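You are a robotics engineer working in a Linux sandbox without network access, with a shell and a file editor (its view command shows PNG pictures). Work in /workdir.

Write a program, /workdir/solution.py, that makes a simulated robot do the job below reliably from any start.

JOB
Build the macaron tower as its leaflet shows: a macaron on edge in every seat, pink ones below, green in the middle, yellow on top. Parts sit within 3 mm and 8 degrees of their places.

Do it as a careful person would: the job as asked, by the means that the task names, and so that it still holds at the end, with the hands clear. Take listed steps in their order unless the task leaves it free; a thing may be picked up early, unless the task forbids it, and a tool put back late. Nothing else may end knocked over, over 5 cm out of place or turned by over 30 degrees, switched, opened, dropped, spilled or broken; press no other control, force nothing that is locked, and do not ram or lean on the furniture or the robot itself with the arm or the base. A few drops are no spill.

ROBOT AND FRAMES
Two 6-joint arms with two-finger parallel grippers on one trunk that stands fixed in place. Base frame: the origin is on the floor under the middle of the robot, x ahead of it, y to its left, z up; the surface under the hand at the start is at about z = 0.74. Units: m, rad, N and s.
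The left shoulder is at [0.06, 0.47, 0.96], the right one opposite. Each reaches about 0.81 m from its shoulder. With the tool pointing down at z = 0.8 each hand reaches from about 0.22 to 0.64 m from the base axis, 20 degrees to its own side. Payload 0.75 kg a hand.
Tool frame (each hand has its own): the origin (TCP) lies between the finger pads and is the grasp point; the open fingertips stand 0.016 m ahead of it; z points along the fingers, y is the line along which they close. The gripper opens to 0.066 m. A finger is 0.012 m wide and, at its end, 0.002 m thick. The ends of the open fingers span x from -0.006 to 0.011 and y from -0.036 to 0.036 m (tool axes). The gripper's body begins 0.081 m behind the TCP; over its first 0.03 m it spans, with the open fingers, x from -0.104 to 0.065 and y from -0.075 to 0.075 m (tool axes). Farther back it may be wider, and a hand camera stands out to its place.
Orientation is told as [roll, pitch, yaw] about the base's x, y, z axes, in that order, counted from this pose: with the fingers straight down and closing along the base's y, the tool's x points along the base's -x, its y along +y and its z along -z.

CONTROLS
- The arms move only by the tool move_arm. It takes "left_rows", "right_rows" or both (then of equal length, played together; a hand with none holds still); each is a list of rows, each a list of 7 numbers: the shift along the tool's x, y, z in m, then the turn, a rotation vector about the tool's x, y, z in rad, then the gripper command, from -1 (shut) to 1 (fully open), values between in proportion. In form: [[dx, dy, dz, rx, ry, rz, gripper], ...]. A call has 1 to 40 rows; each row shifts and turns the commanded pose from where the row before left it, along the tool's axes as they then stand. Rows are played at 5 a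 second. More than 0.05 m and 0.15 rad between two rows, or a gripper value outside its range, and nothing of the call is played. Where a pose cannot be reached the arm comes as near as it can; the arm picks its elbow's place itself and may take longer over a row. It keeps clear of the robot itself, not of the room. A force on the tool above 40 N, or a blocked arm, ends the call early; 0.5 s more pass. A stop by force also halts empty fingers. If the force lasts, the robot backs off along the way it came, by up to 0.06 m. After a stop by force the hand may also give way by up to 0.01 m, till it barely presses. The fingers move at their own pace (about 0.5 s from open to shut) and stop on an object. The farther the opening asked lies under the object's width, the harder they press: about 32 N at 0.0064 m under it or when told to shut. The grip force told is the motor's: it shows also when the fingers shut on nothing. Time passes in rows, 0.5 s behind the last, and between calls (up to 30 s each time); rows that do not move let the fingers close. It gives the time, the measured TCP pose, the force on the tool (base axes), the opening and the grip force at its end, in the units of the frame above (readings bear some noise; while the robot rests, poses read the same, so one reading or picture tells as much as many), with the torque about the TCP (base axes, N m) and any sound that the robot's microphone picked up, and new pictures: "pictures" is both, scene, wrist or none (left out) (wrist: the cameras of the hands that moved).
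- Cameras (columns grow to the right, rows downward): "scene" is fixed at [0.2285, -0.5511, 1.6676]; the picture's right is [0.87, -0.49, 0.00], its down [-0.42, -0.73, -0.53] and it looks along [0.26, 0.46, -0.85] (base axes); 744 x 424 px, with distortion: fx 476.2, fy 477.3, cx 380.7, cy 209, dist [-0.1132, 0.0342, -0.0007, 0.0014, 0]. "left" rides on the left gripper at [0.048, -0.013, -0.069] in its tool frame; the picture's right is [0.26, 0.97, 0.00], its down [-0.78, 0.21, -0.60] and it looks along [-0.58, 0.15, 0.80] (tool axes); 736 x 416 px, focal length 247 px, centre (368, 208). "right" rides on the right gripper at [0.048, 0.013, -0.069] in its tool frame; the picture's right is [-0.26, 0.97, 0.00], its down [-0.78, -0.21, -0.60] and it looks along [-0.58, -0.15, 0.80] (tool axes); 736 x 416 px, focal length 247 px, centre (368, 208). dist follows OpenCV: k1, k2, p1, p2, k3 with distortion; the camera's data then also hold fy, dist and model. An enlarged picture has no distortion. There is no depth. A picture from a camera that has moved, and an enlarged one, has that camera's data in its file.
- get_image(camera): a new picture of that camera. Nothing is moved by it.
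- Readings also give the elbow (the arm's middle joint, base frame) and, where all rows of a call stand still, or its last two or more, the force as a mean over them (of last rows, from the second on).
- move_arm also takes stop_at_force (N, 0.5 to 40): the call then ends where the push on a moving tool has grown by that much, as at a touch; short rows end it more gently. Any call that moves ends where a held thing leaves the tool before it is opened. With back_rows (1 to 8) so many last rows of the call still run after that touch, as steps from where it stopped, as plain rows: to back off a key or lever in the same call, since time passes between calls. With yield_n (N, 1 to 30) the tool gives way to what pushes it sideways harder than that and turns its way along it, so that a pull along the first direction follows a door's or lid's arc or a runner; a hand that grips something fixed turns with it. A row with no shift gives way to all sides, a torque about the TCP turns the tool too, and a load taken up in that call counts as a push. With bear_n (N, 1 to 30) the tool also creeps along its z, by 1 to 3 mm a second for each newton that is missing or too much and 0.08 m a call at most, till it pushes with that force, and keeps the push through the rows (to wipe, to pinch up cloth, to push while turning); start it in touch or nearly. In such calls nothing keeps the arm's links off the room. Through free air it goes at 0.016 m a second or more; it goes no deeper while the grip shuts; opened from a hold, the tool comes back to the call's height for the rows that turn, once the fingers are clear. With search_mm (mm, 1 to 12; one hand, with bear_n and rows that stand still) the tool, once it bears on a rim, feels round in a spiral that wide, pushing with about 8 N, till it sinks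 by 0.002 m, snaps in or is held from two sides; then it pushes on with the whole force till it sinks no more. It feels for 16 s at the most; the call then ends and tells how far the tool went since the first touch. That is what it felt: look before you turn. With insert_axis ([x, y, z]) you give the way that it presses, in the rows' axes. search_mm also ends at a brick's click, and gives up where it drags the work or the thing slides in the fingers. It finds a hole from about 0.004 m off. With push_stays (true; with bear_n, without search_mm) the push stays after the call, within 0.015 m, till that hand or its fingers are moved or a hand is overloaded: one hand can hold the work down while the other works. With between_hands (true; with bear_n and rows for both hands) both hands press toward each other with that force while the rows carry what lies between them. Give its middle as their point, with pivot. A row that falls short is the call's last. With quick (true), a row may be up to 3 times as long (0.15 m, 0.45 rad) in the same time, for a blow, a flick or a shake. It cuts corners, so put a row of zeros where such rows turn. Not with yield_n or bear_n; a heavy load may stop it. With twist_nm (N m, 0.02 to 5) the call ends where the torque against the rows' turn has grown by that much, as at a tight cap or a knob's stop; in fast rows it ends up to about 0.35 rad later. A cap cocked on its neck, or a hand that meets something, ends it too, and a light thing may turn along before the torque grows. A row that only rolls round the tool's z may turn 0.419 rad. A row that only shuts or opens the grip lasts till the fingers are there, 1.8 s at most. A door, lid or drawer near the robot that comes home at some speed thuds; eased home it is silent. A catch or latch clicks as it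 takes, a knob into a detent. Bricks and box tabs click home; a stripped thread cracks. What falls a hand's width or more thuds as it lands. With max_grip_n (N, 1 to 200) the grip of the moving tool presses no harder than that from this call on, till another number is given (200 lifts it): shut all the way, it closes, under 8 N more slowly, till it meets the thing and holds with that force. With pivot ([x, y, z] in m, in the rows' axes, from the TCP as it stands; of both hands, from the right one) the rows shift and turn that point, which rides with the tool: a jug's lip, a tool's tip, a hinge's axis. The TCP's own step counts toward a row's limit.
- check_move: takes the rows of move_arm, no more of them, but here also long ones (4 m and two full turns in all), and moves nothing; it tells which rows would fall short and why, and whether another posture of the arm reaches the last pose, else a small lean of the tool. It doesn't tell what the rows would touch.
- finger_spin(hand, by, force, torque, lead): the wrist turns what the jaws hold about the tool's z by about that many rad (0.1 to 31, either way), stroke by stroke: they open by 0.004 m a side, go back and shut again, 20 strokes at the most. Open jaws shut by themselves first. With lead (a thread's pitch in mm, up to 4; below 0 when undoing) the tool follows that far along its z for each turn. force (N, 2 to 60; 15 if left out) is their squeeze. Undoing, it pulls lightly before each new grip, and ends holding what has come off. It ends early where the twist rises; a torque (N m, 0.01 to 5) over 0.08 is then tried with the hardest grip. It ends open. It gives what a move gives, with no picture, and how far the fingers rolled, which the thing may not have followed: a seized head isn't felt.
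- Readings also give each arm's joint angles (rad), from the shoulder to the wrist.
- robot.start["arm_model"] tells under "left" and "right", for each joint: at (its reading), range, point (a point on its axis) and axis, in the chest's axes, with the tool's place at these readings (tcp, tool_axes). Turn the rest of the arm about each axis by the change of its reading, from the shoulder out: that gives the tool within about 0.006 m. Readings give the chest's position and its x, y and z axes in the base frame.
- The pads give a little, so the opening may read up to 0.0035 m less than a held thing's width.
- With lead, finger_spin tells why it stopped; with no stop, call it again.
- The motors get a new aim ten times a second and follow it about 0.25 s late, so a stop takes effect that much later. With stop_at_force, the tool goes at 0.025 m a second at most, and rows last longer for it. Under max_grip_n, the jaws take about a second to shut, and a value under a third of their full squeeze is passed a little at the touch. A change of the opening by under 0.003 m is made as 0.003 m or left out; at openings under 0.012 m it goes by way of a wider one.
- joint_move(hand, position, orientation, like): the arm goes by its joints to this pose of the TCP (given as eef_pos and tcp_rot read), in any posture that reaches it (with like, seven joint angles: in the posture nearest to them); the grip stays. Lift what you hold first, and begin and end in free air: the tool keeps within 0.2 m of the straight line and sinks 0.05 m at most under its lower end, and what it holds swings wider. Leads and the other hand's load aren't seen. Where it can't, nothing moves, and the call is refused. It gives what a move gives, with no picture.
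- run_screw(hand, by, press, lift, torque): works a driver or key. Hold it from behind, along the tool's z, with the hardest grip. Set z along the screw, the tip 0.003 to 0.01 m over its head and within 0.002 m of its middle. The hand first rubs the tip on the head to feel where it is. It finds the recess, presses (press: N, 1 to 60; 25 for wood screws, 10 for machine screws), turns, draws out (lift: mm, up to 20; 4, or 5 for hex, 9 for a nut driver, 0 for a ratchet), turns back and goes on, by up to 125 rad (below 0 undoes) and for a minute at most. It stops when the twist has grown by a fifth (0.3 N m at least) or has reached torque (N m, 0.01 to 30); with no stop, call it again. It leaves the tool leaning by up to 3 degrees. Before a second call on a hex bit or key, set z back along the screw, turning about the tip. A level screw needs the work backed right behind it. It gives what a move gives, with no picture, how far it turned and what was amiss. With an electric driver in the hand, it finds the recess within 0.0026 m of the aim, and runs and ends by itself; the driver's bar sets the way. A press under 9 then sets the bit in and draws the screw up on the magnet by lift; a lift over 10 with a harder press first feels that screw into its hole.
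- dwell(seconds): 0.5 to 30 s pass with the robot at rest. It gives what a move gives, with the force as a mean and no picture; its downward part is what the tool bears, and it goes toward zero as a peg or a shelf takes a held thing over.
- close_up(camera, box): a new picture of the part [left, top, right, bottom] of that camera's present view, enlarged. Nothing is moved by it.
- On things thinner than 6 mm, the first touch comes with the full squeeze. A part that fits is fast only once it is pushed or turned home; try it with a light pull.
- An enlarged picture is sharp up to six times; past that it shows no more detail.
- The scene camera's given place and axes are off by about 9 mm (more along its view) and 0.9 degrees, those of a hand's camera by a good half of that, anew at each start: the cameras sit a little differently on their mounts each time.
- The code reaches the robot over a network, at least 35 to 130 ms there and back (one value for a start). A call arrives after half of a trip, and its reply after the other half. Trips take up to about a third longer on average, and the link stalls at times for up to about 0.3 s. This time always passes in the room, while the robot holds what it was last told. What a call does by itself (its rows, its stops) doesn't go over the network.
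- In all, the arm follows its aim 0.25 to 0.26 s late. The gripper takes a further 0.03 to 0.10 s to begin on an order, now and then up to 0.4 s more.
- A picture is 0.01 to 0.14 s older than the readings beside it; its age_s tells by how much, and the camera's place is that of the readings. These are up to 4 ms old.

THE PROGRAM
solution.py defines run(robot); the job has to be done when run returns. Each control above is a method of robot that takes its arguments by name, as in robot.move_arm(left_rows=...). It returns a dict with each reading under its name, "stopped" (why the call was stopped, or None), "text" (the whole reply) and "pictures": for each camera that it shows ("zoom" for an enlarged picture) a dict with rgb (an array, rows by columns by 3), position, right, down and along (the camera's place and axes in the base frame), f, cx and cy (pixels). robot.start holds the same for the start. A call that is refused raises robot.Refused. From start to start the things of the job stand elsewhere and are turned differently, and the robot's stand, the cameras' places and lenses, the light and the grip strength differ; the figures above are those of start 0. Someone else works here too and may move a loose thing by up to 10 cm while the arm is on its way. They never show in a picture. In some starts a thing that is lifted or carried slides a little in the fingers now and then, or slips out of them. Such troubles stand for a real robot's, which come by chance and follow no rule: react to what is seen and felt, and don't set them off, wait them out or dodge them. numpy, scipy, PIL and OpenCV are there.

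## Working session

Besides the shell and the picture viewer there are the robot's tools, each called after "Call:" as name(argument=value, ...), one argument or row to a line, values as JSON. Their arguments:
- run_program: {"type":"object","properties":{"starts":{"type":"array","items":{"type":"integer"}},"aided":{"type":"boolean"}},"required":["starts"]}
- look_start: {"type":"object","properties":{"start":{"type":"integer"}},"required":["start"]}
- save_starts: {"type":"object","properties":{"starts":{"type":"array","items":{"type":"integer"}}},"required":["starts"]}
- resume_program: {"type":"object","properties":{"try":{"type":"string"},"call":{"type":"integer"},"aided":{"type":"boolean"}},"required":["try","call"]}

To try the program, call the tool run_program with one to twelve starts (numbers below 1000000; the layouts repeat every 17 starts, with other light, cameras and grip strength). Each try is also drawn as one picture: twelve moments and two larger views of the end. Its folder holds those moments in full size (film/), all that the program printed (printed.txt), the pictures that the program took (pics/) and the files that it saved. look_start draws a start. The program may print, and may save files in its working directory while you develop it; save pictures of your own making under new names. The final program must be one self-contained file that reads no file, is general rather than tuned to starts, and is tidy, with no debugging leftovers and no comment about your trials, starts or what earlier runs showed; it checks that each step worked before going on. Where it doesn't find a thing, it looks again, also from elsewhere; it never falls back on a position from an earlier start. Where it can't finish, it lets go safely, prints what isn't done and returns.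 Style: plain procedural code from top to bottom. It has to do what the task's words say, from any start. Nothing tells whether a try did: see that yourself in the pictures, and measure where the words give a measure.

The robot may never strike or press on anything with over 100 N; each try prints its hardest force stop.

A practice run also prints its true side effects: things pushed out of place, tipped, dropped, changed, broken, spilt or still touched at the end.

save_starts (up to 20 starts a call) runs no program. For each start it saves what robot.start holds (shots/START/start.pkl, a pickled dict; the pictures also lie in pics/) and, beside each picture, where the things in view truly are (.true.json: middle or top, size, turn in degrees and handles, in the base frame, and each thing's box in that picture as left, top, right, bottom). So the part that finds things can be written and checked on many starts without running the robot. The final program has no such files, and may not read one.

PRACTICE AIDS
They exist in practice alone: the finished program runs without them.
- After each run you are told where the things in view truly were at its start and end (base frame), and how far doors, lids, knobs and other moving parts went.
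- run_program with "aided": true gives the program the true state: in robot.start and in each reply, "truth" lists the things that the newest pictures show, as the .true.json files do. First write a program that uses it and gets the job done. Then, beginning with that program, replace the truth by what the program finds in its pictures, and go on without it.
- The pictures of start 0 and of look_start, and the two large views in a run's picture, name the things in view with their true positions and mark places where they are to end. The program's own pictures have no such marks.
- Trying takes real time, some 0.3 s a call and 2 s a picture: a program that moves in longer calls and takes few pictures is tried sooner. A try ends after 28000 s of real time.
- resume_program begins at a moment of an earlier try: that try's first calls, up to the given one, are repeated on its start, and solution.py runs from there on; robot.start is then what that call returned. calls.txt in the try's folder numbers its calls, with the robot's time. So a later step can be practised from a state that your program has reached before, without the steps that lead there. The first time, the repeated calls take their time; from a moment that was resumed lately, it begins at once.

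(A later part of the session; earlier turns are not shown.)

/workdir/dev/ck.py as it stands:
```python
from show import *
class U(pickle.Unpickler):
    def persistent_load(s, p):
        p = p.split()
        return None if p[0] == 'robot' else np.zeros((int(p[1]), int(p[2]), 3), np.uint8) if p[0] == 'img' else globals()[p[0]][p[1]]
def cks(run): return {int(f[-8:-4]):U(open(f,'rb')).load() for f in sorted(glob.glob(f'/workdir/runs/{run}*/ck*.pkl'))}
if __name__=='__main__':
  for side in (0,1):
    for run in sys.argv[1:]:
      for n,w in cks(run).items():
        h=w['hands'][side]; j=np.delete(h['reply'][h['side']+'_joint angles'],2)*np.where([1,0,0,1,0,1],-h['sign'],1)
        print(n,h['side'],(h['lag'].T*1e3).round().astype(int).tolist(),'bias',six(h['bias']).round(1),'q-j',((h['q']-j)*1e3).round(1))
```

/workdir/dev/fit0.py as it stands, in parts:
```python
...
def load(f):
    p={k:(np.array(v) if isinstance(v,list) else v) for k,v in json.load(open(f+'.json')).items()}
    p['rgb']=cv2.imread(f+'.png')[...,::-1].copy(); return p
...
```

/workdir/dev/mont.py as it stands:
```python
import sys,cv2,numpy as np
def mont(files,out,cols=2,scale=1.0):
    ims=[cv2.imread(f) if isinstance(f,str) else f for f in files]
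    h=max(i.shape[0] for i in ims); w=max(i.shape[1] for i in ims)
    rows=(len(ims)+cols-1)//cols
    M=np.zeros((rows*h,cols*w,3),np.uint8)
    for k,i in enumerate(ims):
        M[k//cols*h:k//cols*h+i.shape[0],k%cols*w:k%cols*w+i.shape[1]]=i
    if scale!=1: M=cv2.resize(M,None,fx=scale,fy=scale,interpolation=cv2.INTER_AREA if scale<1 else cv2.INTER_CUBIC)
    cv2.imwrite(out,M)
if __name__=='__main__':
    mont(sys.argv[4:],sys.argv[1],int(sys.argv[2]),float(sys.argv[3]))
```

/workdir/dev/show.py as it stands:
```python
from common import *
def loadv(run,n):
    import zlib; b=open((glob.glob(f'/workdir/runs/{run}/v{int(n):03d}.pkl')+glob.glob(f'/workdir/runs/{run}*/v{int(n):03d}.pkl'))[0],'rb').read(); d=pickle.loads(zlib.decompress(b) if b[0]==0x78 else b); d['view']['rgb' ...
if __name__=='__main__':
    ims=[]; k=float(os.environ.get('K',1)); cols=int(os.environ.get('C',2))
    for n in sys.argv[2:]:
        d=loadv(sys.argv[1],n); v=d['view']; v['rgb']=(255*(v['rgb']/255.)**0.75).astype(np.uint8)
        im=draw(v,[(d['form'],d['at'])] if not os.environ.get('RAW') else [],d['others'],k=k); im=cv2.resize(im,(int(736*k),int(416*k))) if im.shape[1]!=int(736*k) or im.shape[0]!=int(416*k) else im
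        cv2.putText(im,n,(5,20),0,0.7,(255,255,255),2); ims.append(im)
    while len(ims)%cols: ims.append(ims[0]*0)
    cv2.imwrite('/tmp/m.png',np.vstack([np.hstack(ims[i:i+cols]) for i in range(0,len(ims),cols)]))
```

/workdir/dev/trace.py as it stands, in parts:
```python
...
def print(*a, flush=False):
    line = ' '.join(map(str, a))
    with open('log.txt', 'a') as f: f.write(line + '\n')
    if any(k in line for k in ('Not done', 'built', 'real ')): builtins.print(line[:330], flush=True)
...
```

Call:
run_program(
  starts=[58,17,18,19,20,21,22,23],
  aided=true,
)

```text
start 58: the program ran to its end; ended at 1482 s after 935 calls; force stops 0; side effects: none; picture: runs/041_start58/film.png
truly, at the start (base frame, m): tower base middle [0.414, -0.11, 0.78], turned 168.0 degrees; middle tier middle [0.699, 0.169, 0.774], turned -66.0 degrees; top tier middle [0.68, -0.373, 0.779], turned 78.0 degrees; macaron middle [0.462, 0.228, 0.768], turned 179.0 degrees; macaron middle [0.46, 0.124, 0.768], turned 179.0 degrees; macaron middle [0.507, 0.175, 0.768], turned 179.0 degrees; macaron middle [0.554, 0.226, 0.768], turned 179.0 degrees; macaron middle [0.553, 0.174, 0.768], turned 179.0 degrees; macaron middle [0.397, -0.346, 0.768], turned -176.0 degrees; macaron middle [0.439, -0.29, 0.768], turned -176.0 degrees; macaron middle [0.447, -0.394, 0.768], turned -176.0 degrees; macaron middle [0.493, -0.391, 0.768], turned -176.0 degrees; macaron middle [0.461, 0.176, 0.768], turned 179.0 degrees; macaron middle [0.506, 0.123, 0.768], turned 179.0 degrees; macaron middle [0.552, 0.122, 0.768], turned 179.0 degrees; macaron middle [0.394, -0.294, 0.768], turned -176.0 degrees
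truly, at the end (base frame, m): tower base middle [0.339, -0.01, 0.78], turned 170.0 degrees; middle tier middle [0.338, -0.011, 0.842], turned -70.0 degrees; top tier middle [0.337, -0.01, 0.903], turned 170.0 degrees; macaron middle [0.3, 0.057, 0.779], turned 91.0 degrees; macaron middle [0.352, 0.066, 0.778], turned 86.0 degrees; macaron middle [0.398, 0.039, 0.778], turned 40.0 degrees; macaron middle [0.417, -0.01, 0.779], turned -52.0 degrees; macaron middle [0.352, -0.087, 0.779], turned -68.0 degrees; macaron middle [0.3, -0.078, 0.779], turned -128.0 degrees; macaron middle [0.398, -0.061, 0.778], turned -40.0 degrees; macaron middle [0.391, -0.02, 0.834], turned -10.0 degrees; macaron middle [0.508, 0.227, 0.768], turned 180.0 degrees; macaron middle [0.206, -0.313, 0.751], turned 119.0 degrees; macaron middle [0.485, -0.287, 0.768], turned 9.0 degrees; macaron rack middle [0.443, -0.342, 0.749], turned -86.0 degrees; chocolate fence middle [0.472, -0.532, 0.764], turned -90.0 degrees
Not done: the yellow macarons.
real 1829 s, cpu 381 s

start 17: the program ran to its end; ended at 1559 s after 954 calls; force stops 0; side effects: none; picture: runs/041_start17/film.png
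truly, at the start (base frame, m): tower base middle [0.624, -0.096, 0.78], turned 93.0 degrees; middle tier middle [0.73, 0.193, 0.774], turned -57.0 degrees; top tier middle [0.683, -0.309, 0.779], turned -111.0 degrees; macaron middle [0.441, 0.192, 0.768], turned -152.0 degrees; macaron middle [0.491, 0.1, 0.768], turned -152.0 degrees; macaron middle [0.506, 0.168, 0.768], turned -152.0 degrees; macaron middle [0.522, 0.236, 0.768], turned -151.0 degrees; macaron middle [0.547, 0.19, 0.768], turned -151.0 degrees; macaron middle [0.443, -0.386, 0.768], turned -143.0 degrees; macaron middle [0.449, -0.317, 0.768], turned -143.0 degrees; macaron middle [0.511, -0.4, 0.768], turned -143.0 degrees; macaron middle [0.548, -0.373, 0.768], turned -143.0 degrees; macaron middle [0.466, 0.146, 0.768], turned -152.0 degrees; macaron middle [0.531, 0.122, 0.768], turned -152.0 degrees; macaron middle [0.571, 0.144, 0.768], turned -152.0 degrees; macaron middle [0.412, -0.344, 0.768], turned -143.0 degrees
truly, at the end (base frame, m): tower base middle [0.352, -0.015, 0.78], turned 97.0 degrees; middle tier middle [0.352, -0.014, 0.842], turned -21.0 degrees; top tier middle [0.352, -0.015, 0.903], turned -21.0 degrees; macaron middle [0.306, 0.048, 0.778], turned 122.0 degrees; macaron middle [0.357, 0.063, 0.778], turned 25.0 degrees; macaron middle [0.405, 0.042, 0.778], turned 47.0 degrees; macaron middle [0.429, -0.006, 0.779], turned -19.0 degrees; macaron middle [0.277, 0.004, 0.779], turned 131.0 degrees; macaron middle [0.374, -0.089, 0.778], turned -73.0 degrees; macaron middle [0.417, -0.058, 0.779], turned 29.0 degrees; macaron middle [0.321, -0.086, 0.778], turned -109.0 degrees; macaron middle [0.282, -0.05, 0.779], turned -150.0 degrees; macaron middle [0.344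, 0.038, 0.834], turned 97.0 degrees; macaron middle [0.394, 0.019, 0.834], turned -23.0 degrees; macaron middle [0.302, 0.005, 0.834], turned -126.0 degrees; macaron middle [0.31, -0.048, 0.834], turned -139.0 degrees
The tower is built.
real 1835 s, cpu 327 s

start 18: the program ran to its end; ended at 1270 s after 773 calls; force stops 0; side effects: none; picture: runs/041_start18/film.png
truly, at the start (base frame, m): tower base middle [0.379, -0.075, 0.78], turned 71.0 degrees; middle tier middle [0.718, 0.164, 0.774], turned -72.0 degrees; top tier middle [0.673, -0.334, 0.779], turned -107.0 degrees; macaron middle [0.46, 0.226, 0.768], turned -166.0 degrees; macaron middle [0.484, 0.125, 0.768], turned -167.0 degrees; macaron middle [0.517, 0.186, 0.768], turned -166.0 degrees; macaron middle [0.549, 0.247, 0.768], turned -166.0 degrees; macaron middle [0.562, 0.197, 0.768], turned -166.0 degrees; macaron middle [0.465, -0.367, 0.768], turned -176.0 degrees; macaron middle [0.507, -0.312, 0.768], turned -176.0 degrees; macaron middle [0.514, -0.416, 0.768], turned -176.0 degrees; macaron middle [0.56, -0.413, 0.768], turned -176.0 degrees; macaron middle [0.472, 0.175, 0.768], turned -166.0 degrees; macaron middle [0.529, 0.135, 0.768], turned -166.0 degrees; macaron middle [0.574, 0.146, 0.768], turned -166.0 degrees; macaron middle [0.461, -0.315, 0.768], turned -176.0 degrees
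truly, at the end (base frame, m): tower base middle [0.35, -0.018, 0.78], turned 70.0 degrees; middle tier middle [0.35, -0.018, 0.842], turned -51.0 degrees; top tier middle [0.351, -0.018, 0.903], turned -51.0 degrees; macaron middle [0.389, 0.049, 0.778], turned 66.0 degrees; macaron middle [0.337, 0.06, 0.779], turned 100.0 degrees; macaron middle [0.291, 0.033, 0.778], turned 140.0 degrees; macaron middle [0.271, -0.017, 0.779], turned -156.0 degrees; macaron middle [0.423, 0.009, 0.778], turned 20.0 degrees; macaron middle [0.336, -0.094, 0.778], turned -100.0 degrees; macaron middle [0.29, -0.067, 0.778], turned -141.0 degrees; macaron middle [0.389, -0.085, 0.779], turned 8.0 degrees; macaron middle [0.423, -0.044, 0.779], turned 1.0 degrees; macaron middle [0.369, 0.032, 0.834], turned 69.0 degrees; macaron middle [0.317, 0.024, 0.835], turned -180.0 degrees; macaron middle [0.403, -0.009, 0.835], turned -65.0 degrees; macaron middle [0.384, -0.059, 0.834], turned -51.0 degrees
The tower is built.
real 1507 s, cpu 250 s

start 19: the program ran to its end; ended at 1463 s after 923 calls; force stops 0; side effects: none; picture: runs/041_start19/film.png
truly, at the start (base frame, m): tower base middle [0.364, -0.013, 0.78], turned -103.0 degrees; middle tier middle [0.694, 0.295, 0.774], turned 144.0 degrees; top tier middle [0.637, -0.168, 0.779], turned -116.0 degrees; macaron middle [0.383, 0.292, 0.768], turned -178.0 degrees; macaron middle [0.386, 0.188, 0.768], turned -179.0 degrees; macaron middle [0.43, 0.242, 0.768], turned -178.0 degrees; macaron middle [0.475, 0.295, 0.768], turned -178.0 degrees; macaron middle [0.476, 0.243, 0.768], turned -178.0 degrees; macaron middle [0.413, -0.266, 0.768], turned 168.0 degrees; macaron middle [0.469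, -0.225, 0.768], turned 168.0 degrees; macaron middle [0.448, -0.327, 0.768], turned 168.0 degrees; macaron middle [0.493, -0.336, 0.768], turned 168.0 degrees; macaron middle [0.384, 0.24, 0.768], turned -178.0 degrees; macaron middle [0.432, 0.19, 0.768], turned -178.0 degrees; macaron middle [0.478, 0.191, 0.768], turned -178.0 degrees; macaron middle [0.424, -0.215, 0.768], turned 168.0 degrees
truly, at the end (base frame, m): tower base middle [0.364, -0.013, 0.78], turned -103.0 degrees; middle tier middle [0.365, -0.013, 0.842], turned 137.0 degrees; top tier middle [0.365, -0.013, 0.903], turned -102.0 degrees; macaron middle [0.317, 0.049, 0.779], turned 54.0 degrees; macaron middle [0.368, 0.065, 0.779], turned 99.0 degrees; macaron middle [0.417, 0.044, 0.779], turned 60.0 degrees; macaron middle [0.441, -0.003, 0.779], turned -7.0 degrees; macaron middle [0.289, 0.004, 0.778], turned 167.0 degrees; macaron middle [0.387, -0.087, 0.779], turned -88.0 degrees; macaron middle [0.43, -0.055, 0.779], turned -54.0 degrees; macaron middle [0.334, -0.084, 0.779], turned -141.0 degrees; macaron middle [0.295, -0.048, 0.779], turned -167.0 degrees; macaron middle [0.377, 0.04, 0.835], turned 29.0 degrees; macaron middle [0.326, 0.024, 0.835], turned 73.0 degrees; macaron middle [0.416, 0.003, 0.835], turned -15.0 degrees; macaron middle [0.353, -0.065, 0.834], turned -103.0 degrees
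The tower is built.
real 1753 s, cpu 307 s

start 20: the program ran to its end; ended at 1582 s after 1003 calls; force stops 0; side effects: none; picture: runs/041_start20/film.png
truly, at the start (base frame, m): tower base middle [0.512, -0.006, 0.78], turned -116.0 degrees; middle tier middle [0.744, 0.269, 0.774], turned -1.0 degrees; top tier middle [0.647, -0.24, 0.779], turned -102.0 degrees; macaron middle [0.422, 0.313, 0.768], turned 175.0 degrees; macaron middle [0.413, 0.21, 0.768], turned 175.0 degrees; macaron middle [0.463, 0.257, 0.768], turned 175.0 degrees; macaron middle [0.514, 0.305, 0.768], turned 175.0 degrees; macaron middle [0.509, 0.253, 0.768], turned 175.0 degrees; macaron middle [0.435, -0.268, 0.768], turned 170.0 degrees; macaron middle [0.49, -0.225, 0.768], turned 170.0 degrees; macaron middle [0.472, -0.327, 0.768], turned 170.0 degrees; macaron middle [0.517, -0.335, 0.768], turned 170.0 degrees; macaron middle [0.418, 0.262, 0.768], turned 175.0 degrees; macaron middle [0.459, 0.206, 0.768], turned 175.0 degrees; macaron middle [0.504, 0.201, 0.768], turned 175.0 degrees; macaron middle [0.445, -0.217, 0.768], turned 170.0 degrees
truly, at the end (base frame, m): tower base middle [0.345, -0.007, 0.78], turned -118.0 degrees; middle tier middle [0.345, -0.007, 0.842], turned 1.0 degrees; top tier middle [0.344, -0.006, 0.903], turned -119.0 degrees; macaron middle [0.316, 0.064, 0.779], turned 128.0 degrees; macaron middle [0.369, 0.066, 0.778], turned 72.0 degrees; macaron middle [0.411, 0.033, 0.779], turned 51.0 degrees; macaron middle [0.422, -0.019, 0.778], turned -70.0 degrees; macaron middle [0.277, 0.029, 0.779], turned 139.0 degrees; macaron middle [0.347, -0.085, 0.778], turned -88.0 degrees; macaron middle [0.397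, -0.065, 0.779], turned -106.0 degrees; macaron middle [0.297, -0.068, 0.778], turned -128.0 degrees; macaron middle [0.269, -0.023, 0.779], turned 179.0 degrees; macaron middle [0.371, 0.04, 0.834], turned 60.0 degrees; macaron middle [0.317, 0.04, 0.835], turned 121.0 degrees; macaron middle [0.398, -0.006, 0.835], turned -54.0 degrees; macaron middle [0.318, -0.053, 0.835], turned -148.0 degrees
The tower is built.
real 1892 s, cpu 364 s

start 21: the program ran to its end; ended at 1412 s after 918 calls; force stops 0; side effects: none; picture: runs/041_start21/film.png
truly, at the start (base frame, m): tower base middle [0.535, 0.028, 0.78], turned 102.0 degrees; middle tier middle [0.739, 0.259, 0.774], turned 90.0 degrees; top tier middle [0.616, -0.228, 0.779], turned -131.0 degrees; macaron middle [0.384, 0.33, 0.768], turned 169.0 degrees; macaron middle [0.364, 0.228, 0.768], turned 169.0 degrees; macaron middle [0.419, 0.271, 0.768], turned 169.0 degrees; macaron middle [0.474, 0.313, 0.768], turned 169.0 degrees; macaron middle [0.464, 0.262, 0.768], turned 169.0 degrees; macaron middle [0.392, -0.273, 0.768], turned -170.0 degrees; macaron middle [0.428, -0.214, 0.768], turned -170.0 degrees; macaron middle [0.446, -0.316, 0.768], turned -170.0 degrees; macaron middle [0.491, -0.309, 0.768], turned -170.0 degrees; macaron middle [0.374, 0.279, 0.768], turned 169.0 degrees; macaron middle [0.41, 0.22, 0.768], turned 169.0 degrees; macaron middle [0.455, 0.211, 0.768], turned 169.0 degrees; macaron middle [0.383, -0.222, 0.768], turned -170.0 degrees
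truly, at the end (base frame, m): tower base middle [0.34, 0.003, 0.78], turned 109.0 degrees; middle tier middle [0.34, 0.003, 0.842], turned -11.0 degrees; top tier middle [0.34, 0.003, 0.903], turned -131.0 degrees; macaron middle [0.381, 0.069, 0.778], turned 59.0 degrees; macaron middle [0.329, 0.079, 0.778], turned 103.0 degrees; macaron middle [0.282, 0.054, 0.778], turned 134.0 degrees; macaron middle [0.263, 0.004, 0.778], turned 179.0 degrees; macaron middle [0.414, 0.028, 0.778], turned 19.0 degrees; macaron middle [0.325, -0.073, 0.778], turned -103.0 degrees; macaron middle [0.28, -0.046, 0.778], turned -136.0 degrees; macaron middle [0.378, -0.065, 0.779], turned -78.0 degrees; macaron middle [0.413, -0.025, 0.779], turned -1.0 degrees; macaron middle [0.323, 0.054, 0.835], turned 109.0 degrees; macaron middle [0.375, 0.043, 0.835], turned 2.0 degrees; macaron middle [0.288, 0.013, 0.835], turned -165.0 degrees; macaron middle [0.305, -0.038, 0.835], turned -119.0 degrees
The tower is built.
real 1763 s, cpu 303 s

start 22: the program ran to its end; ended at 1409 s after 890 calls; force stops 0; side effects: none; picture: runs/041_start22/film.png
truly, at the start (base frame, m): tower base middle [0.422, 0.065, 0.78], turned 63.0 degrees; middle tier middle [0.758, 0.362, 0.774], turned -45.0 degrees; top tier middle [0.661, -0.202, 0.779], turned 88.0 degrees; macaron middle [0.493, 0.401, 0.768], turned 176.0 degrees; macaron middle [0.486, 0.297, 0.768], turned 176.0 degrees; macaron middle [0.535, 0.346, 0.768], turned 176.0 degrees; macaron middle [0.585, 0.395, 0.768], turned 176.0 degrees; macaron middle [0.581, 0.343, 0.768], turned 176.0 degrees; macaron middle [0.464, -0.233, 0.768], turned 175.0 degrees; macaron middle [0.514, -0.185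, 0.768], turned 175.0 degrees; macaron middle [0.505, -0.288, 0.768], turned 175.0 degrees; macaron middle [0.551, -0.292, 0.768], turned 175.0 degrees; macaron middle [0.489, 0.349, 0.768], turned 176.0 degrees; macaron middle [0.532, 0.294, 0.768], turned 176.0 degrees; macaron middle [0.578, 0.291, 0.768], turned 176.0 degrees; macaron middle [0.468, -0.181, 0.768], turned 175.0 degrees
truly, at the end (base frame, m): tower base middle [0.351, 0.014, 0.78], turned 60.0 degrees; middle tier middle [0.352, 0.015, 0.842], turned -61.0 degrees; top tier middle [0.352, 0.015, 0.903], turned 59.0 degrees; macaron middle [0.401, 0.073, 0.778], turned 50.0 degrees; macaron middle [0.352, 0.092, 0.778], turned 27.0 degrees; macaron middle [0.302, 0.074, 0.778], turned 136.0 degrees; macaron middle [0.275, 0.028, 0.778], turned 170.0 degrees; macaron middle [0.428, 0.027, 0.778], turned 8.0 degrees; macaron middle [0.325, -0.059, 0.778], turned -110.0 degrees; macaron middle [0.284, -0.024, 0.779], turned -131.0 degrees; macaron middle [0.377, -0.059, 0.778], turned -72.0 degrees; macaron middle [0.418, -0.025, 0.778], turned -30.0 degrees; macaron middle [0.379, 0.061, 0.834], turned 59.0 degrees; macaron middle [0.325, 0.061, 0.834], turned -179.0 degrees; macaron middle [0.405, 0.014, 0.835], turned -53.0 degrees; macaron middle [0.324, -0.032, 0.835], turned -82.0 degrees
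The tower is built.
real 1660 s, cpu 272 s

start 23: the program ran to its end; ended at 1577 s after 949 calls; force stops 0; side effects: none; picture: runs/041_start23/film.png
truly, at the start (base frame, m): tower base middle [0.556, -0.035, 0.78], turned 112.0 degrees; middle tier middle [0.775, 0.236, 0.774], turned -98.0 degrees; top tier middle [0.684, -0.322, 0.779], turned 69.0 degrees; macaron middle [0.454, 0.29, 0.768], turned 180.0 degrees; macaron middle [0.454, 0.186, 0.768], turned 180.0 degrees; macaron middle [0.5, 0.238, 0.768], turned 180.0 degrees; macaron middle [0.546, 0.29, 0.768], turned 180.0 degrees; macaron middle [0.546, 0.238, 0.768], turned 180.0 degrees; macaron middle [0.407, -0.287, 0.768], turned 158.0 degrees; macaron middle [0.469, -0.256, 0.768], turned 158.0 degrees; macaron middle [0.43, -0.352, 0.768], turned 158.0 degrees; macaron middle [0.473, -0.369, 0.768], turned 158.0 degrees; macaron middle [0.454, 0.238, 0.768], turned 180.0 degrees; macaron middle [0.5, 0.186, 0.768], turned 180.0 degrees; macaron middle [0.546, 0.186, 0.768], turned 180.0 degrees; macaron middle [0.426, -0.239, 0.768], turned 158.0 degrees
truly, at the end (base frame, m): tower base middle [0.343, 0.002, 0.78], turned 114.0 degrees; middle tier middle [0.343, 0.001, 0.842], turned -126.0 degrees; top tier middle [0.343, 0.002, 0.903], turned 114.0 degrees; macaron middle [0.377, 0.071, 0.778], turned 64.0 degrees; macaron middle [0.324, 0.077, 0.778], turned 104.0 degrees; macaron middle [0.28, 0.047, 0.779], turned 155.0 degrees; macaron middle [0.266, -0.004, 0.778], turned -114.0 degrees; macaron middle [0.414, 0.033, 0.778], turned 24.0 degrees; macaron middle [0.335, -0.076, 0.779], turned -96.0 degrees; macaron middle [0.287, -0.053,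 0.779], turned -142.0 degrees; macaron middle [0.387, -0.063, 0.778], turned -56.0 degrees; macaron middle [0.418, -0.019, 0.779], turned -65.0 degrees; macaron middle [0.375, 0.045, 0.834], turned -50.0 degrees; macaron middle [0.322, 0.05, 0.834], turned 114.0 degrees; macaron middle [0.29, 0.007, 0.835], turned -165.0 degrees; macaron middle [0.312, -0.042, 0.834], turned 157.0 degrees
The tower is built.
real 1880 s, cpu 344 s
```

```bash
cd /workdir; cat dev/ev3.sh; echo; grep -h "!!!\|LOST\|STRAY?\| plan .* [1-9][0-9]* \|FAILED\|BADLY\|BLOCKED\|MOVED\|DROP\|TRUE\|plan.*inf" runs/041_start58/log.txt | cut -c1-220 | awk 'NR<=45'; echo; for s in 17 18 19 20 21 22 23; do echo "== $s"; grep -h -A14 "DROP" runs/041_start$s/log.txt | grep "DROP\|STRAY?\| plan \|seated" | cut -c1-130; grep -h "FAILED\|BADLY\|BLOCKED\|!!!" runs/041_start$s/log.txt | cut -c1-150; done | awk '{print}' | head -120
```

```text
#!/bin/bash
for r in "$@"; do echo "=== $r"; awk '/ touch /{t=$0; next} t!=""{print "      last", t; t=""} /DROP| plan [a-z]* [1-9]| target [sr]|FAILED|BLOCKED|BADLY|left the tool|force/{print} /STRAY\?/{if ($(NF-2)>0.45) print}' /workdir/runs/$r/log.txt | sed -E 's/ +/ /g' | cut -c1-110; done

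  42      MOVED tower base [0.413, -0.109, 0.78] 168.0 -> [0.344, -0.014, 0.78] 170.0 0
  43      MOVED tower base [0.344, -0.014, 0.78] 170.0 -> [0.339, -0.01, 0.78] 170.0 0
 288  463s !!! stopped in row 5 (right hand): the held thing left the tool; the commanded pose is now the measured one ['stopped in row 5 (right hand): the held thing left the tool; the commanded pose is now the measured
 288  463s PUT FAILED 0 [441.9 -282.3 888.7 | 6.1 -178.9 -2.9] 
 288  463s LOST [ 0.441 -0.281  0.859] 
   TRUE macarons 14 ['b 1.0/80', 'b 1.2/80', 'b 1.5/80', 'b 1.9/80']
 297  470s STRAY? [ 0.442 -0.295  0.756] [-0.05   0.999 -0.015] [-0.004 -0.005] 0.7668 0.3294 v090
 444      MOVED middle tier [0.699, 0.171, 0.811] -65.0 -> [0.705, 0.168, 0.774] -67.0 0
 444  689s !!! stopped in row 5 (left hand): the held thing left the tool; the commanded pose is now the measured one ['stopped in row 5 (left hand): the held thing left the tool; the commanded pose is now the measured o
 444  689s TIER FAILED 0 [705.7 179.5 913.7 | 26.8 134.2 -12.5] 
   TRUE macarons 13 ['b 0.5/80', 'b 0.6/80', 'b 0.8/80', 'b 0.8/80', 'b 1.0/80', 'b 1.2/80', 'b 1.3/80', 'b 1.5/80', 'b 1.9/80']
 481      MOVED middle tier [0.705, 0.169, 0.814] -67.0 -> [0.331, -0.029, 0.881] -75.0 2
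 483      MOVED middle tier [0.331, -0.029, 0.881] -75.0 -> [0.343, -0.01, 0.861] -69.0 1
 490      MOVED middle tier [0.339, -0.011, 0.858] -70.0 -> [0.345, -0.008, 0.863] -69.0 1
 491      MOVED middle tier [0.345, -0.008, 0.863] -69.0 -> [0.338, -0.008, 0.856] -70.0 1
 492      MOVED middle tier [0.338, -0.008, 0.856] -70.0 -> [0.344, -0.008, 0.864] -70.0 1
 494      MOVED middle tier [0.34, -0.008, 0.856] -70.0 -> [0.344, -0.007, 0.864] -69.0 1
 495      MOVED middle tier [0.344, -0.007, 0.864] -69.0 -> [0.338, -0.009, 0.856] -70.0 1
 530      MOVED middle tier [0.339, -0.01, 0.882] -71.0 -> [0.341, -0.005, 0.876] -69.0 2
 532      MOVED middle tier [0.341, -0.005, 0.875] -69.0 -> [0.336, -0.01, 0.861] -70.0 0
 540      MOVED middle tier [0.338, -0.008, 0.863] -70.0 -> [0.339, -0.012, 0.859] -70.0 0
 541      MOVED middle tier [0.339, -0.012, 0.859] -70.0 -> [0.338, -0.008, 0.862] -70.0 1
 791      MOVED top tier [0.682, -0.373, 0.821] 77.0 -> [0.336, -0.007, 0.939] 171.0 3
 814 1239s plan right 10 1.388 
 830 1269s TAKE FAILED True 
 830 1269s LOST [ 0.4   -0.394  0.78 ] 
   TRUE macarons 14 ['b 0.5/80', 'b 0.6/80', 'b 0.8/80', 'b 0.8/80', 'b 1.0/80', 'b 1.2/80', 'b 1.4/80', 'b 1.5/80', 'b 1.9/80', 'm 0.8/80', 'm 0.9/80', 'm 1.3/80', 'm 1.8/80']
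 835 1275s !!! None ['heard: thud'] 
 837 1275s STRAY? [ 0.32  -0.521  0.753] [-0.991  0.131 -0.028] [ 0.03  -0.008] 0.0135 0.007048 v269
 838 1275s STRAY? [ 0.362 -0.576  0.761] [-0.988  0.079 -0.133] [ 0.03 -0.  ] 0.05598 0.008399 v270
 839 1275s STRAY? [ 0.355 -0.525  0.759] [-0.995  0.058 -0.086] [ 0.03  -0.002] 0.009535 0.003627 v271
 840 1275s STRAY? [ 0.319 -0.359  0.749] [-0.999  0.035  0.024] [ 0.03  -0.011] 0.03097 0.02021 v272
 843 1284s STRAY? [ 0.381 -0.462  0.752] [-0.993 -0.115  0.015] [ 0.014 -0.008] 0.05701 0.03183 v275
 845      MOVED chocolate fence [0.472, -0.532, 0.764] -90.0 -> [0.472, -0.598, 0.764] -90.0 0
 845      MOVED pointed tree half [0.554, -0.553, 0.782] -90.0 -> [0.513, -0.643, 0.782] -90.0 0
 845      MOVED chocolate fence [0.472, -0.598, 0.764] -90.0 -> [0.472, -0.664, 0.764] -90.0 0
 845      MOVED footed tree half [0.513, -0.553, 0.779] -90.0 -> [0.554, -0.643, 0.779] -90.0 0
 846      MOVED chocolate fence [0.472, -0.664, 0.764] -90.0 -> [0.472, -0.532, 0.764] -90.0 0
 846      MOVED footed tree half [0.554, -0.643, 0.779] -90.0 -> [0.513, -0.553, 0.779] -90.0 0
 846      MOVED pointed tree half [0.513, -0.643, 0.782] -90.0 -> [0.554, -0.553, 0.782] -90.0 0
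 846      MOVED chocolate fence [0.472, -0.532, 0.764] -90.0 -> [0.472, -0.598, 0.764] -90.0 0
 846      MOVED pointed tree half [0.554, -0.553, 0.782] -90.0 -> [0.513, -0.643, 0.782] -90.0 0
 846      MOVED chocolate fence [0.472, -0.598, 0.764] -90.0 -> [0.472, -0.664, 0.764] -90.0 0
 846      MOVED footed tree half [0.513, -0.553, 0.779] -90.0 -> [0.554, -0.643, 0.779] -90.0 0
 846 1289s STRAY? [ 0.362 -0.604  0.765] [-0.996  0.002  0.086] [0.03  0.004] 0.04021 0.02677 v278

== 17
 139  274s DROP [0.436 0.211 0.789] 
 149  286s STRAY? [0.437 0.199 0.768] [ 0.395 -0.692  0.604] [-0.     0.007] 0.8105 0.3843 v038
 149  286s seated rack 2 [-0.1 3.6 6.3 | -1.0 -0.0 4.3] 2.9 0.6699 0.3927 v039
 332  571s DROP [ 0.441 -0.302  0.789] 
 342  581s STRAY? [ 0.445 -0.315  0.767] [ 0.462 -0.709  0.534] [-0.     0.006] 0.7511 0.4322 v105
 342  581s seated rack 5 [-1.1 2.3 3.1 | 1.1 0.0 4.5] 2.1 0.7459 0.4431 v106
 658 1084s DROP [0.556 0.157 0.785] 
 668 1098s STRAY? [0.57  0.152 0.769] [ 0.494 -0.686  0.534] [0.001 0.008] 0.7103 0.215 v213
 668 1098s seated rack 6 [-1.3 -1.3 -1.5 | -11.2 -0.0 7.0] 1.9 0.5786 0.3844 v214
 734 1201s DROP [ 0.512 -0.32   0.789] 
 744 1212s STRAY? [ 0.513 -0.332  0.767] [ 0.461 -0.755  0.466] [-0.     0.006] 0.7723 0.3656 v237
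 744 1212s seated rack 7 [-2.1 2.2 -0.1 | -5.7 0.0 -3.4] 3 0.9259 0.4327 v238
  70  152s PUT FAILED 0.0227 [330.7 21.4 888.5 | -170.4 1.6 -1.3] 
 142  280s TAKE FAILED True 
 335  576s TAKE FAILED True 
 661 1089s TAKE FAILED True 
 737 1206s TAKE FAILED True 
 871 1417s BLOCKED [-1.8 0.0 -4.4 | -0.1 0.0 0.1] 
== 18
 163  297s BLOCKED [1.7 1.6 4.3 | -0.5 0.5 0.0] 
 497  820s BLOCKED [-3.1 -2.1 3.5 | 0.5 -0.4 0.0] 
== 19
  83  159s DROP [0.387 0.308 0.789] 
  93  170s STRAY? [0.385 0.302 0.767] [ 0.008 -0.784  0.621] [-0.001  0.007] 0.7739 0.4499 v025
  93  170s seated rack 2 [-0.6 0.9 1.6 | -2.1 0.0 1.0] 0.9 0.9269 0.4045 v026
 345  539s DROP [0.479 0.284 0.789] 
 355  550s STRAY? [0.477 0.29  0.767] [0.056 0.899 0.434] [-0.     0.006] 0.7535 0.3995 v108
 355  550s seated rack 8 [-1.7 -1.3 2.0 | 13.4 0.0 -11.5] 2 0.9454 0.4707 v109
 540  841s DROP [ 0.423 -0.226  0.789] 
 550  852s STRAY? [ 0.426 -0.215  0.768] [-0.286 -0.958  0.035] [0.001 0.007] 0.8511 0.3525 v174
 550  852s seated rack 2 [-0.1 0.5 1.1 | -1.9 -0.0 -1.0] 0.8 1 0.8509 v175
 601  935s DROP [0.436 0.206 0.789] 
 611  946s STRAY? [0.433 0.197 0.769] [ 0.064 -0.782  0.619] [0.001 0.009] 0.7524 0.4538 v193
 611  946s seated rack 3 [1.3 2.1 -2.6 | 13.4 -0.0 12.0] 2.8 0.7339 0.4466 v194
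  86  164s TAKE FAILED True 
 348  544s TAKE FAILED True 
 543  846s TAKE FAILED True 
 604  940s TAKE FAILED True 
== 20
  72  142s DROP [0.415 0.191 0.789] 
  82  153s STRAY? [0.411 0.205 0.769] [0.109 0.941 0.321] [0.001 0.008] 0.7856 0.3086 v019
  82  153s seated rack 0 [1.4 -0.9 3.1 | 1.4 0.0 0.6] 2.5 0.8915 0.4526 v020
 343  566s DROP [0.519 0.32  0.79 ] 
 353  576s STRAY? [0.516 0.306 0.768] [ 0.025 -0.913  0.406] [0.    0.007] 0.8062 0.3165 v109
 353  576s seated rack 8 [-1.5 0.7 -2.4 | -5.8 0.0 1.2] 2.3 0.8876 0.3439 v110
 502  809s DROP [0.421 0.27  0.79 ] 
 512  819s STRAY? [0.418 0.258 0.769] [0.046 0.999 0.023] [-0.     0.008] 0.7218 0.2263 v161
 512  819s seated rack 1 [-0.5 1.0 0.9 | 1.3 0.0 1.0] 1 1 0.7194 v162
 512  819s plan left 10 1.334 
 639 1006s DROP [ 0.486 -0.264  0.789] 
 649 1017s STRAY? [ 0.479 -0.277  0.77 ] [ 0.195  0.98  -0.045] [0.001 0.009] 0.7574 0.2607 v203
 649 1017s seated rack 4 [-0.4 -0.7 2.0 | -2.6 0.0 0.6] 0.9 1 0.7578 v204
 704 1098s DROP [0.505 0.216 0.788] 
 714 1109s STRAY? [0.506 0.204 0.769] [-0.174 -0.9    0.4  ] [0.001 0.008] 0.7718 0.3941 v222
 714 1109s seated rack 6 [-0.2 3.1 0.5 | 1.7 0.0 0.0] 3.1 0.9584 0.4552 v223
 786 1212s DROP [ 0.53  -0.273  0.79 ] 
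 796 1222s STRAY? [ 0.526 -0.281  0.77 ] [-0.173 -0.961  0.216] [-0.     0.008] 0.786 0.2856 v247
 796 1222s seated rack 7 [0.0 1.0 2.6 | -12.4 0.0 1.8] 1.6 1 0.7892 v248
  75  147s TAKE FAILED True 
 346  571s TAKE FAILED True 
 505  814s TAKE FAILED True 
 642 1011s TAKE FAILED True 
 707 1104s TAKE FAILED True 
 789 1217s TAKE FAILED True 
== 21
 417  659s DROP [0.378 0.291 0.788] 
 427  670s STRAY? [0.374 0.279 0.768] [-0.169 -0.965  0.202] [0.    0.007] 0.8001 0.2092 v143
 427  670s seated rack 1 [-0.1 2.0 1.6 | 0.7 0.0 2.8] 2 1 0.6647 v144
 427  670s plan left 10 1.299 
 489  759s DROP [ 0.386 -0.21   0.788] 
 499  770s STRAY? [ 0.382 -0.222  0.767] [ 0.062 -0.858  0.509] [-0.001  0.006] 0.8007 0.527 v164
 499  770s seated rack 2 [-0.2 -1.5 3.0 | -8.2 -0.0 -2.9] 1.8 0.7645 0.4126 v165
 589  911s DROP [ 0.439 -0.254  0.79 ] 
 599  921s STRAY? [ 0.436 -0.266  0.768] [ 0.102 -0.875  0.474] [-0.     0.007] 0.7635 0.4478 v198
 599  921s seated rack 4 [1.5 -2.3 -3.5 | -1.7 -0.0 5.8] 2.6 0.7801 0.3712 v199
 663 1017s DROP [0.46  0.227 0.79 ] 
 673 1028s STRAY? [0.455 0.215 0.769] [-0.048 -0.848  0.528] [0.    0.008] 0.7317 0.4397 v221
 673 1028s seated rack 6 [1.2 1.5 -1.4 | 2.0 -0.0 5.8] 2 0.6822 0.3324 v222
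 420  664s TAKE FAILED True 
 492  764s TAKE FAILED True 
 592  916s TAKE FAILED True 
 666 1022s TAKE FAILED True 
== 22
  76  147s DROP [0.488 0.282 0.789] 
  86  158s STRAY? [0.483 0.293 0.77 ] [-0.062  0.89   0.452] [0.001 0.008] 0.7706 0.4288 v019
  86  158s seated rack 0 [-0.4 1.4 4.0 | 1.3 -0.0 -0.0] 2.1 0.8402 0.2324 v020
 606  950s DROP [ 0.511 -0.246  0.788] 
 616  961s STRAY? [ 0.547 -0.397  0.744] [-0. -0.  1.] [ 0.03  -0.007] 0.07527 0.07527 v193
 617  961s STRAY? [ 0.513 -0.402  0.758] [-0.98  -0.001 -0.2  ] [ 0.03  -0.004] 0.228 0.07533 v194
 618  961s STRAY? [ 0.509 -0.239  0.772] [0.036 0.986 0.164] [0.002 0.011] 0.7766 0.33 v195
 618  961s seated rack 4 [-0.6 -2.3 3.6 | 4.5 -0.0 1.5] 2.3 1 0.713 v196
  79  152s TAKE FAILED True 
 609  955s TAKE FAILED True 
== 23
 313  522s DROP [0.548 0.3   0.787] 
 323  533s STRAY? [0.548 0.289 0.765] [-0.119 -0.529  0.841] [-0.001  0.008] 0.7987 0.6448 v098
 323  533s seated rack 8 [-1.5 -0.5 1.7 | 4.8 -0.0 1.0] 1.5 1 0.2673 v099
 520  865s DROP [0.456 0.217 0.789] 
 530  876s STRAY? [0.451 0.223 0.769] [-0.097  0.299  0.949] [0.001 0.014] 0.8864 0.8031 v167
 530  876s seated rack 1 [-0.0 3.3 6.1 | 7.5 -0.0 2.1] 4 0.8038 0.1886 v168
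 626 1048s DROP [ 0.429 -0.254  0.802] 
 638 1061s STRAY? [ 0.425 -0.243  0.766] [-0.388 -0.921  0.035] [-0.001  0.005] 0.8516 0.3997 v207
 638 1061s seated rack 2 [0.0 -0.1 -1.1 | -2.0 -0.0 -0.6] 0.5 1 0.8497 v208
 638 1061s plan right 10 1.292 
 316  527s TAKE FAILED True 
 523  870s TAKE FAILED True 
 551  921s !!! stopped in row 8 (left hand): the held thing left the tool; the commanded pose is now the measured one ['heard: thud', 'stopped in row 
 551  921s PUT FAILED 0.0167 [422.8 171.5 944.1 | -113.3 -136.8 -14.4] 
 624 1044s !!! stopped in row 2 (right hand): the held thing left the tool; the commanded pose is now the measured one ['stopped in row 2 (right hand)
 629 1052s TAKE FAILED True 
```

```bash
cd /workdir; awk '$1>=812 && $1<=836' runs/041_start58/log.txt | cut -c1-200; grep -n "STRAY?" runs/041_start58/log.txt | awk '$(NF-2)>0.4' | cut -c1-150; tail -22 runs/041_start58/log.txt | cut -c1-150;  ls runs/041_start58/pics/*.png | tail -110 | head -30 | xargs -n1 basename | tr '\n' ' '
```

```text
 814 1239s look middle tier [0.4 0.0 -0.3 | 0.0 -0.0 0.0] 0.6546 v260
 814 1239s watch [0.0 0.5 -0.3 | 0.0 0.1 -0.1] 0.7929 v261
 814 1239s off [-0.3 0.6 -0.3 | 0.0 0.1 -0.1] 
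 814 1239s ##### the yellow macarons 
 814 1239s ===== yellow 3 3 0 
 814 1239s plan right 10 1.388 
 818 1253s look rack [0.3 11.3 0.9 | 3.2 0.4 0.8] 0.9015 v262
 818 1253s miss [-2.7 5.7 -209.1 | 0.3 3.4 0.9] 
 820 1256s look rack [0.7 -2.5 2.6 | -1.5 -0.1 -1.4] 0.8286 v263
 820 1256s seated rack 0 [-0.1 0.2 -0.2 | -0.8 0.0 0.1] 0.1 0.5469 0.7662 v264
 820 1256s miss [-1.2 -2.8 -3.7 | -0.3 -1.4 -1.2] 
 824 1261s lined [0.0 -0.8 0.1 | 0.1 0.0 -0.3] 
 825 1261s look rack [-0.0 -0.3 -0.1 | -0.2 -0.0 0.1] 0.8381 v265
 825 1261s seated rack 0 [-0.1 0.1 -0.4 | -0.8 0.0 -0.1] 0.2 0.2835 0.7702 v266
 825 1261s miss [-0.1 -0.8 0.2 | 0.1 -0.2 -0.2] 
 827 1264s end [-0.2 0.4 1.4 | -0.2 0.1 -0.0] 
 828 1266s grip 0.0406 
 830 1269s TAKE FAILED True 
 830 1269s ===== yellow 3 2 1 
 830 1269s LOST [ 0.4   -0.394  0.78 ] 
 835 1275s !!! None ['heard: thud'] 
 836 1275s look rack [-3.2 18.3 1.2 | 3.9 -0.7 1.5] 0.9261 v267
 836 1275s patches v268
215: 297  470s STRAY? [ 0.442 -0.295  0.756] [-0.05   0.999 -0.015] [-0.004 -0.005] 0.7668 0.3294 v090
660: 848 1289s STRAY? [ 0.519 -0.56   0.759] [-0.968 -0.036 -0.247] [ 0.03  -0.002] 0.4104 0.2504 v280
674: 852 1300s STRAY? [ 0.203 -0.313  0.755] [ 0. -0.  1.] [0.03  0.003] 0.8755 0.8755 v285
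737: 872 1357s STRAY? [ 0.202 -0.314  0.755] [0. 0. 1.] [0.03  0.003] 0.8816 0.8816 v303
820: 890 1390s STRAY? [ 0.524 -0.537  0.762] [-0.999 -0.006  0.051] [0.03  0.001] 0.4581 0.2384 v321
825: 891 1390s STRAY? [ 0.523 -0.619  0.761] [-0.998 -0.008  0.056] [0.03 0.  ] 0.4179 0.1974 v322
830: 892 1390s STRAY? [ 0.549 -0.536  0.765] [-0.999  0.005 -0.042] [0.03  0.004] 0.4582 0.06297 v323
 915 1442s STRAY? [0.277 0.083 0.752] [0. 0. 1.] [-0.006  0.001] 0 0.0118 v350
 916 1442s STRAY? [0.355 0.098 0.752] [0. 0. 1.] [-0.006  0.001] 0 0 v351
 918 1453s look base [-19.6 18.9 9.3 | 0.8 3.6 -0.9] 0.6796 v352
 918 1453s look rack [2.3 4.5 8.7 | 1.0 -0.6 -2.3] 0.8922 v353
 918 1453s patches v354
 919 1453s STRAY? [0.419 0.046 0.77 ] [-0.834 -0.336  0.438] [-0.006  0.008] 0.285 0 v355
 921 1460s look rack [-15.0 -13.8 2.8 | 0.3 1.4 -0.9] 0.8691 v356
 921 1460s patches v357
 923 1463s look rack [-20.5 -13.8 -5.6 | -0.6 2.0 -0.8] 0.8488 v358
 923 1463s patches v359
 925 1467s look rack [-15.9 -8.0 10.3 | -1.5 2.3 -2.2] 0.8709 v360
 925 1467s patches v361
 927 1471s patches v362
 929 1474s patches v363
 931 1478s patches v364
 932 1482s END 
   true tower base [0.339, -0.01, 0.78] 170.0 0
   true middle tier [0.338, -0.011, 0.842] -70.0 0
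   true top tier [0.337, -0.01, 0.903] 170.0 0
   TRUE macarons 12 ['?? [0.206, -0.313, 0.751] 119.0 tilt 180', 'b 0.5/80', 'b 0.6/80', 'b 0.8/80', 'b 1.0/80', 'b 1.4/80', 'b 1.5/80', 'b 1.9/80', '
Not done: the yellow macarons.
real 1829 s, cpu 381 s
743_right.png 748_left.png 750_left.png 757_left.png 765_left.png 767_left.png 774_left.png 780_left.png 785_right.png 787_right.png 794_right.png 801_right.png 803_right.png 810_right.png 816_right.png 819_right.png 821_right.png 822_zoom.png 825_right.png 828_right.png 830_right.png 837_right.png 845_zoom.png 847_zoom.png 854_zoom.png 861_zoom.png 863_zoom.png 870_zoom.png 874_right.png 876_right.png 
```

```bash
cd /workdir; sed -n 826,838p runs/041_start58/calls.txt | tr '\n' ';'; ls runs/041_start58/pics/*.png | xargs -n1 basename | awk -F_ '$1>=876 && $1<=925' | tr '\n' ' '; cd dev; python3 - <<'EOF'
from ck import *
w=U(open('/workdir/runs/041_start58/ck0830.pkl','rb')).load()
h=w['hands'][1]; print(h['opening'],h['reply']['right_gripper_force'],h['reply']['text'][:900])
EOF
cd ../runs/041_start58/pics; python3 /workdir/dev/mont.py /tmp/m.png 2 0.9 $(ls *.png | awk -F_ '$1>=876 && $1<=900' | head -8)
```

```text
826 1262.5 s move_arm;827 1263.8 s move_arm;828 1265.8 s move_arm;829 1267.5 s move_arm;830 1268.7 s move_arm;831 1268.8 s get_image;832 1268.9 s get_image;833 1269.0 s get_image;834 1274.0 s move_arm;835 1275.4 s move_arm;836 1275.4 s get_image;837 1275.8 s close_up;838 1277.4 s close_up;876_right.png 881_right.png 887_scene.png 888_left.png 889_right.png 892_right.png 893_zoom.png 894_zoom.png 895_zoom.png 896_zoom.png 898_right.png 899_zoom.png 901_right.png 902_zoom.png 903_zoom.png 904_zoom.png 905_zoom.png 907_right.png 908_zoom.png 909_scene.png 910_left.png 911_right.png 913_right.png 914_zoom.png 915_zoom.png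 916_zoom.png 917_zoom.png 919_right.png 921_right.png 922_zoom.png 923_zoom.png 924_zoom.png 925_zoom.png 0.037 4.5 clock: 1268.7
left_eef_pos: [0.3181, 0.423, 0.9988]
left_tcp_rot: [0.0, 0.005, -0.18]
left_force: [-0.5, -0.5, 0.9]
left_ft_torque: [0.04, 0.08, 0.05]
left_opening: 0.0655
left_gripper_force: 0.1
left_joint angles: [0.18, -0.293, 0.0, 2.084, 0.0, 1.354, 0.0]
left_elbow: [0.0311, 0.4751, 1.2641]
right_eef_pos: [0.4, -0.3944, 0.8118]
right_tcp_rot: [0.007, -0.031, 1.601]
right_force: [-0.7, 0.0, -3.8]
right_ft_torque: [0.04, -0.05, -0.05]
right_opening: 0.037
right_gripper_force: 4.5
right_joint angles: [0.201, 0.291, 0.0, 2.098, 0.045, 0.754, -1.435]
right_elbow: [0.2001, -0.4421, 1.23]
right joints allow a turn about the tool's z of: [4.363, -1.571]
chest position: [0.0002, -0.0, 0.96]
chest axes: [[1.0, 0.0, 0.0], [0.0, 1.0, 0.0], [0.0, 0.0, 1.0]]
```

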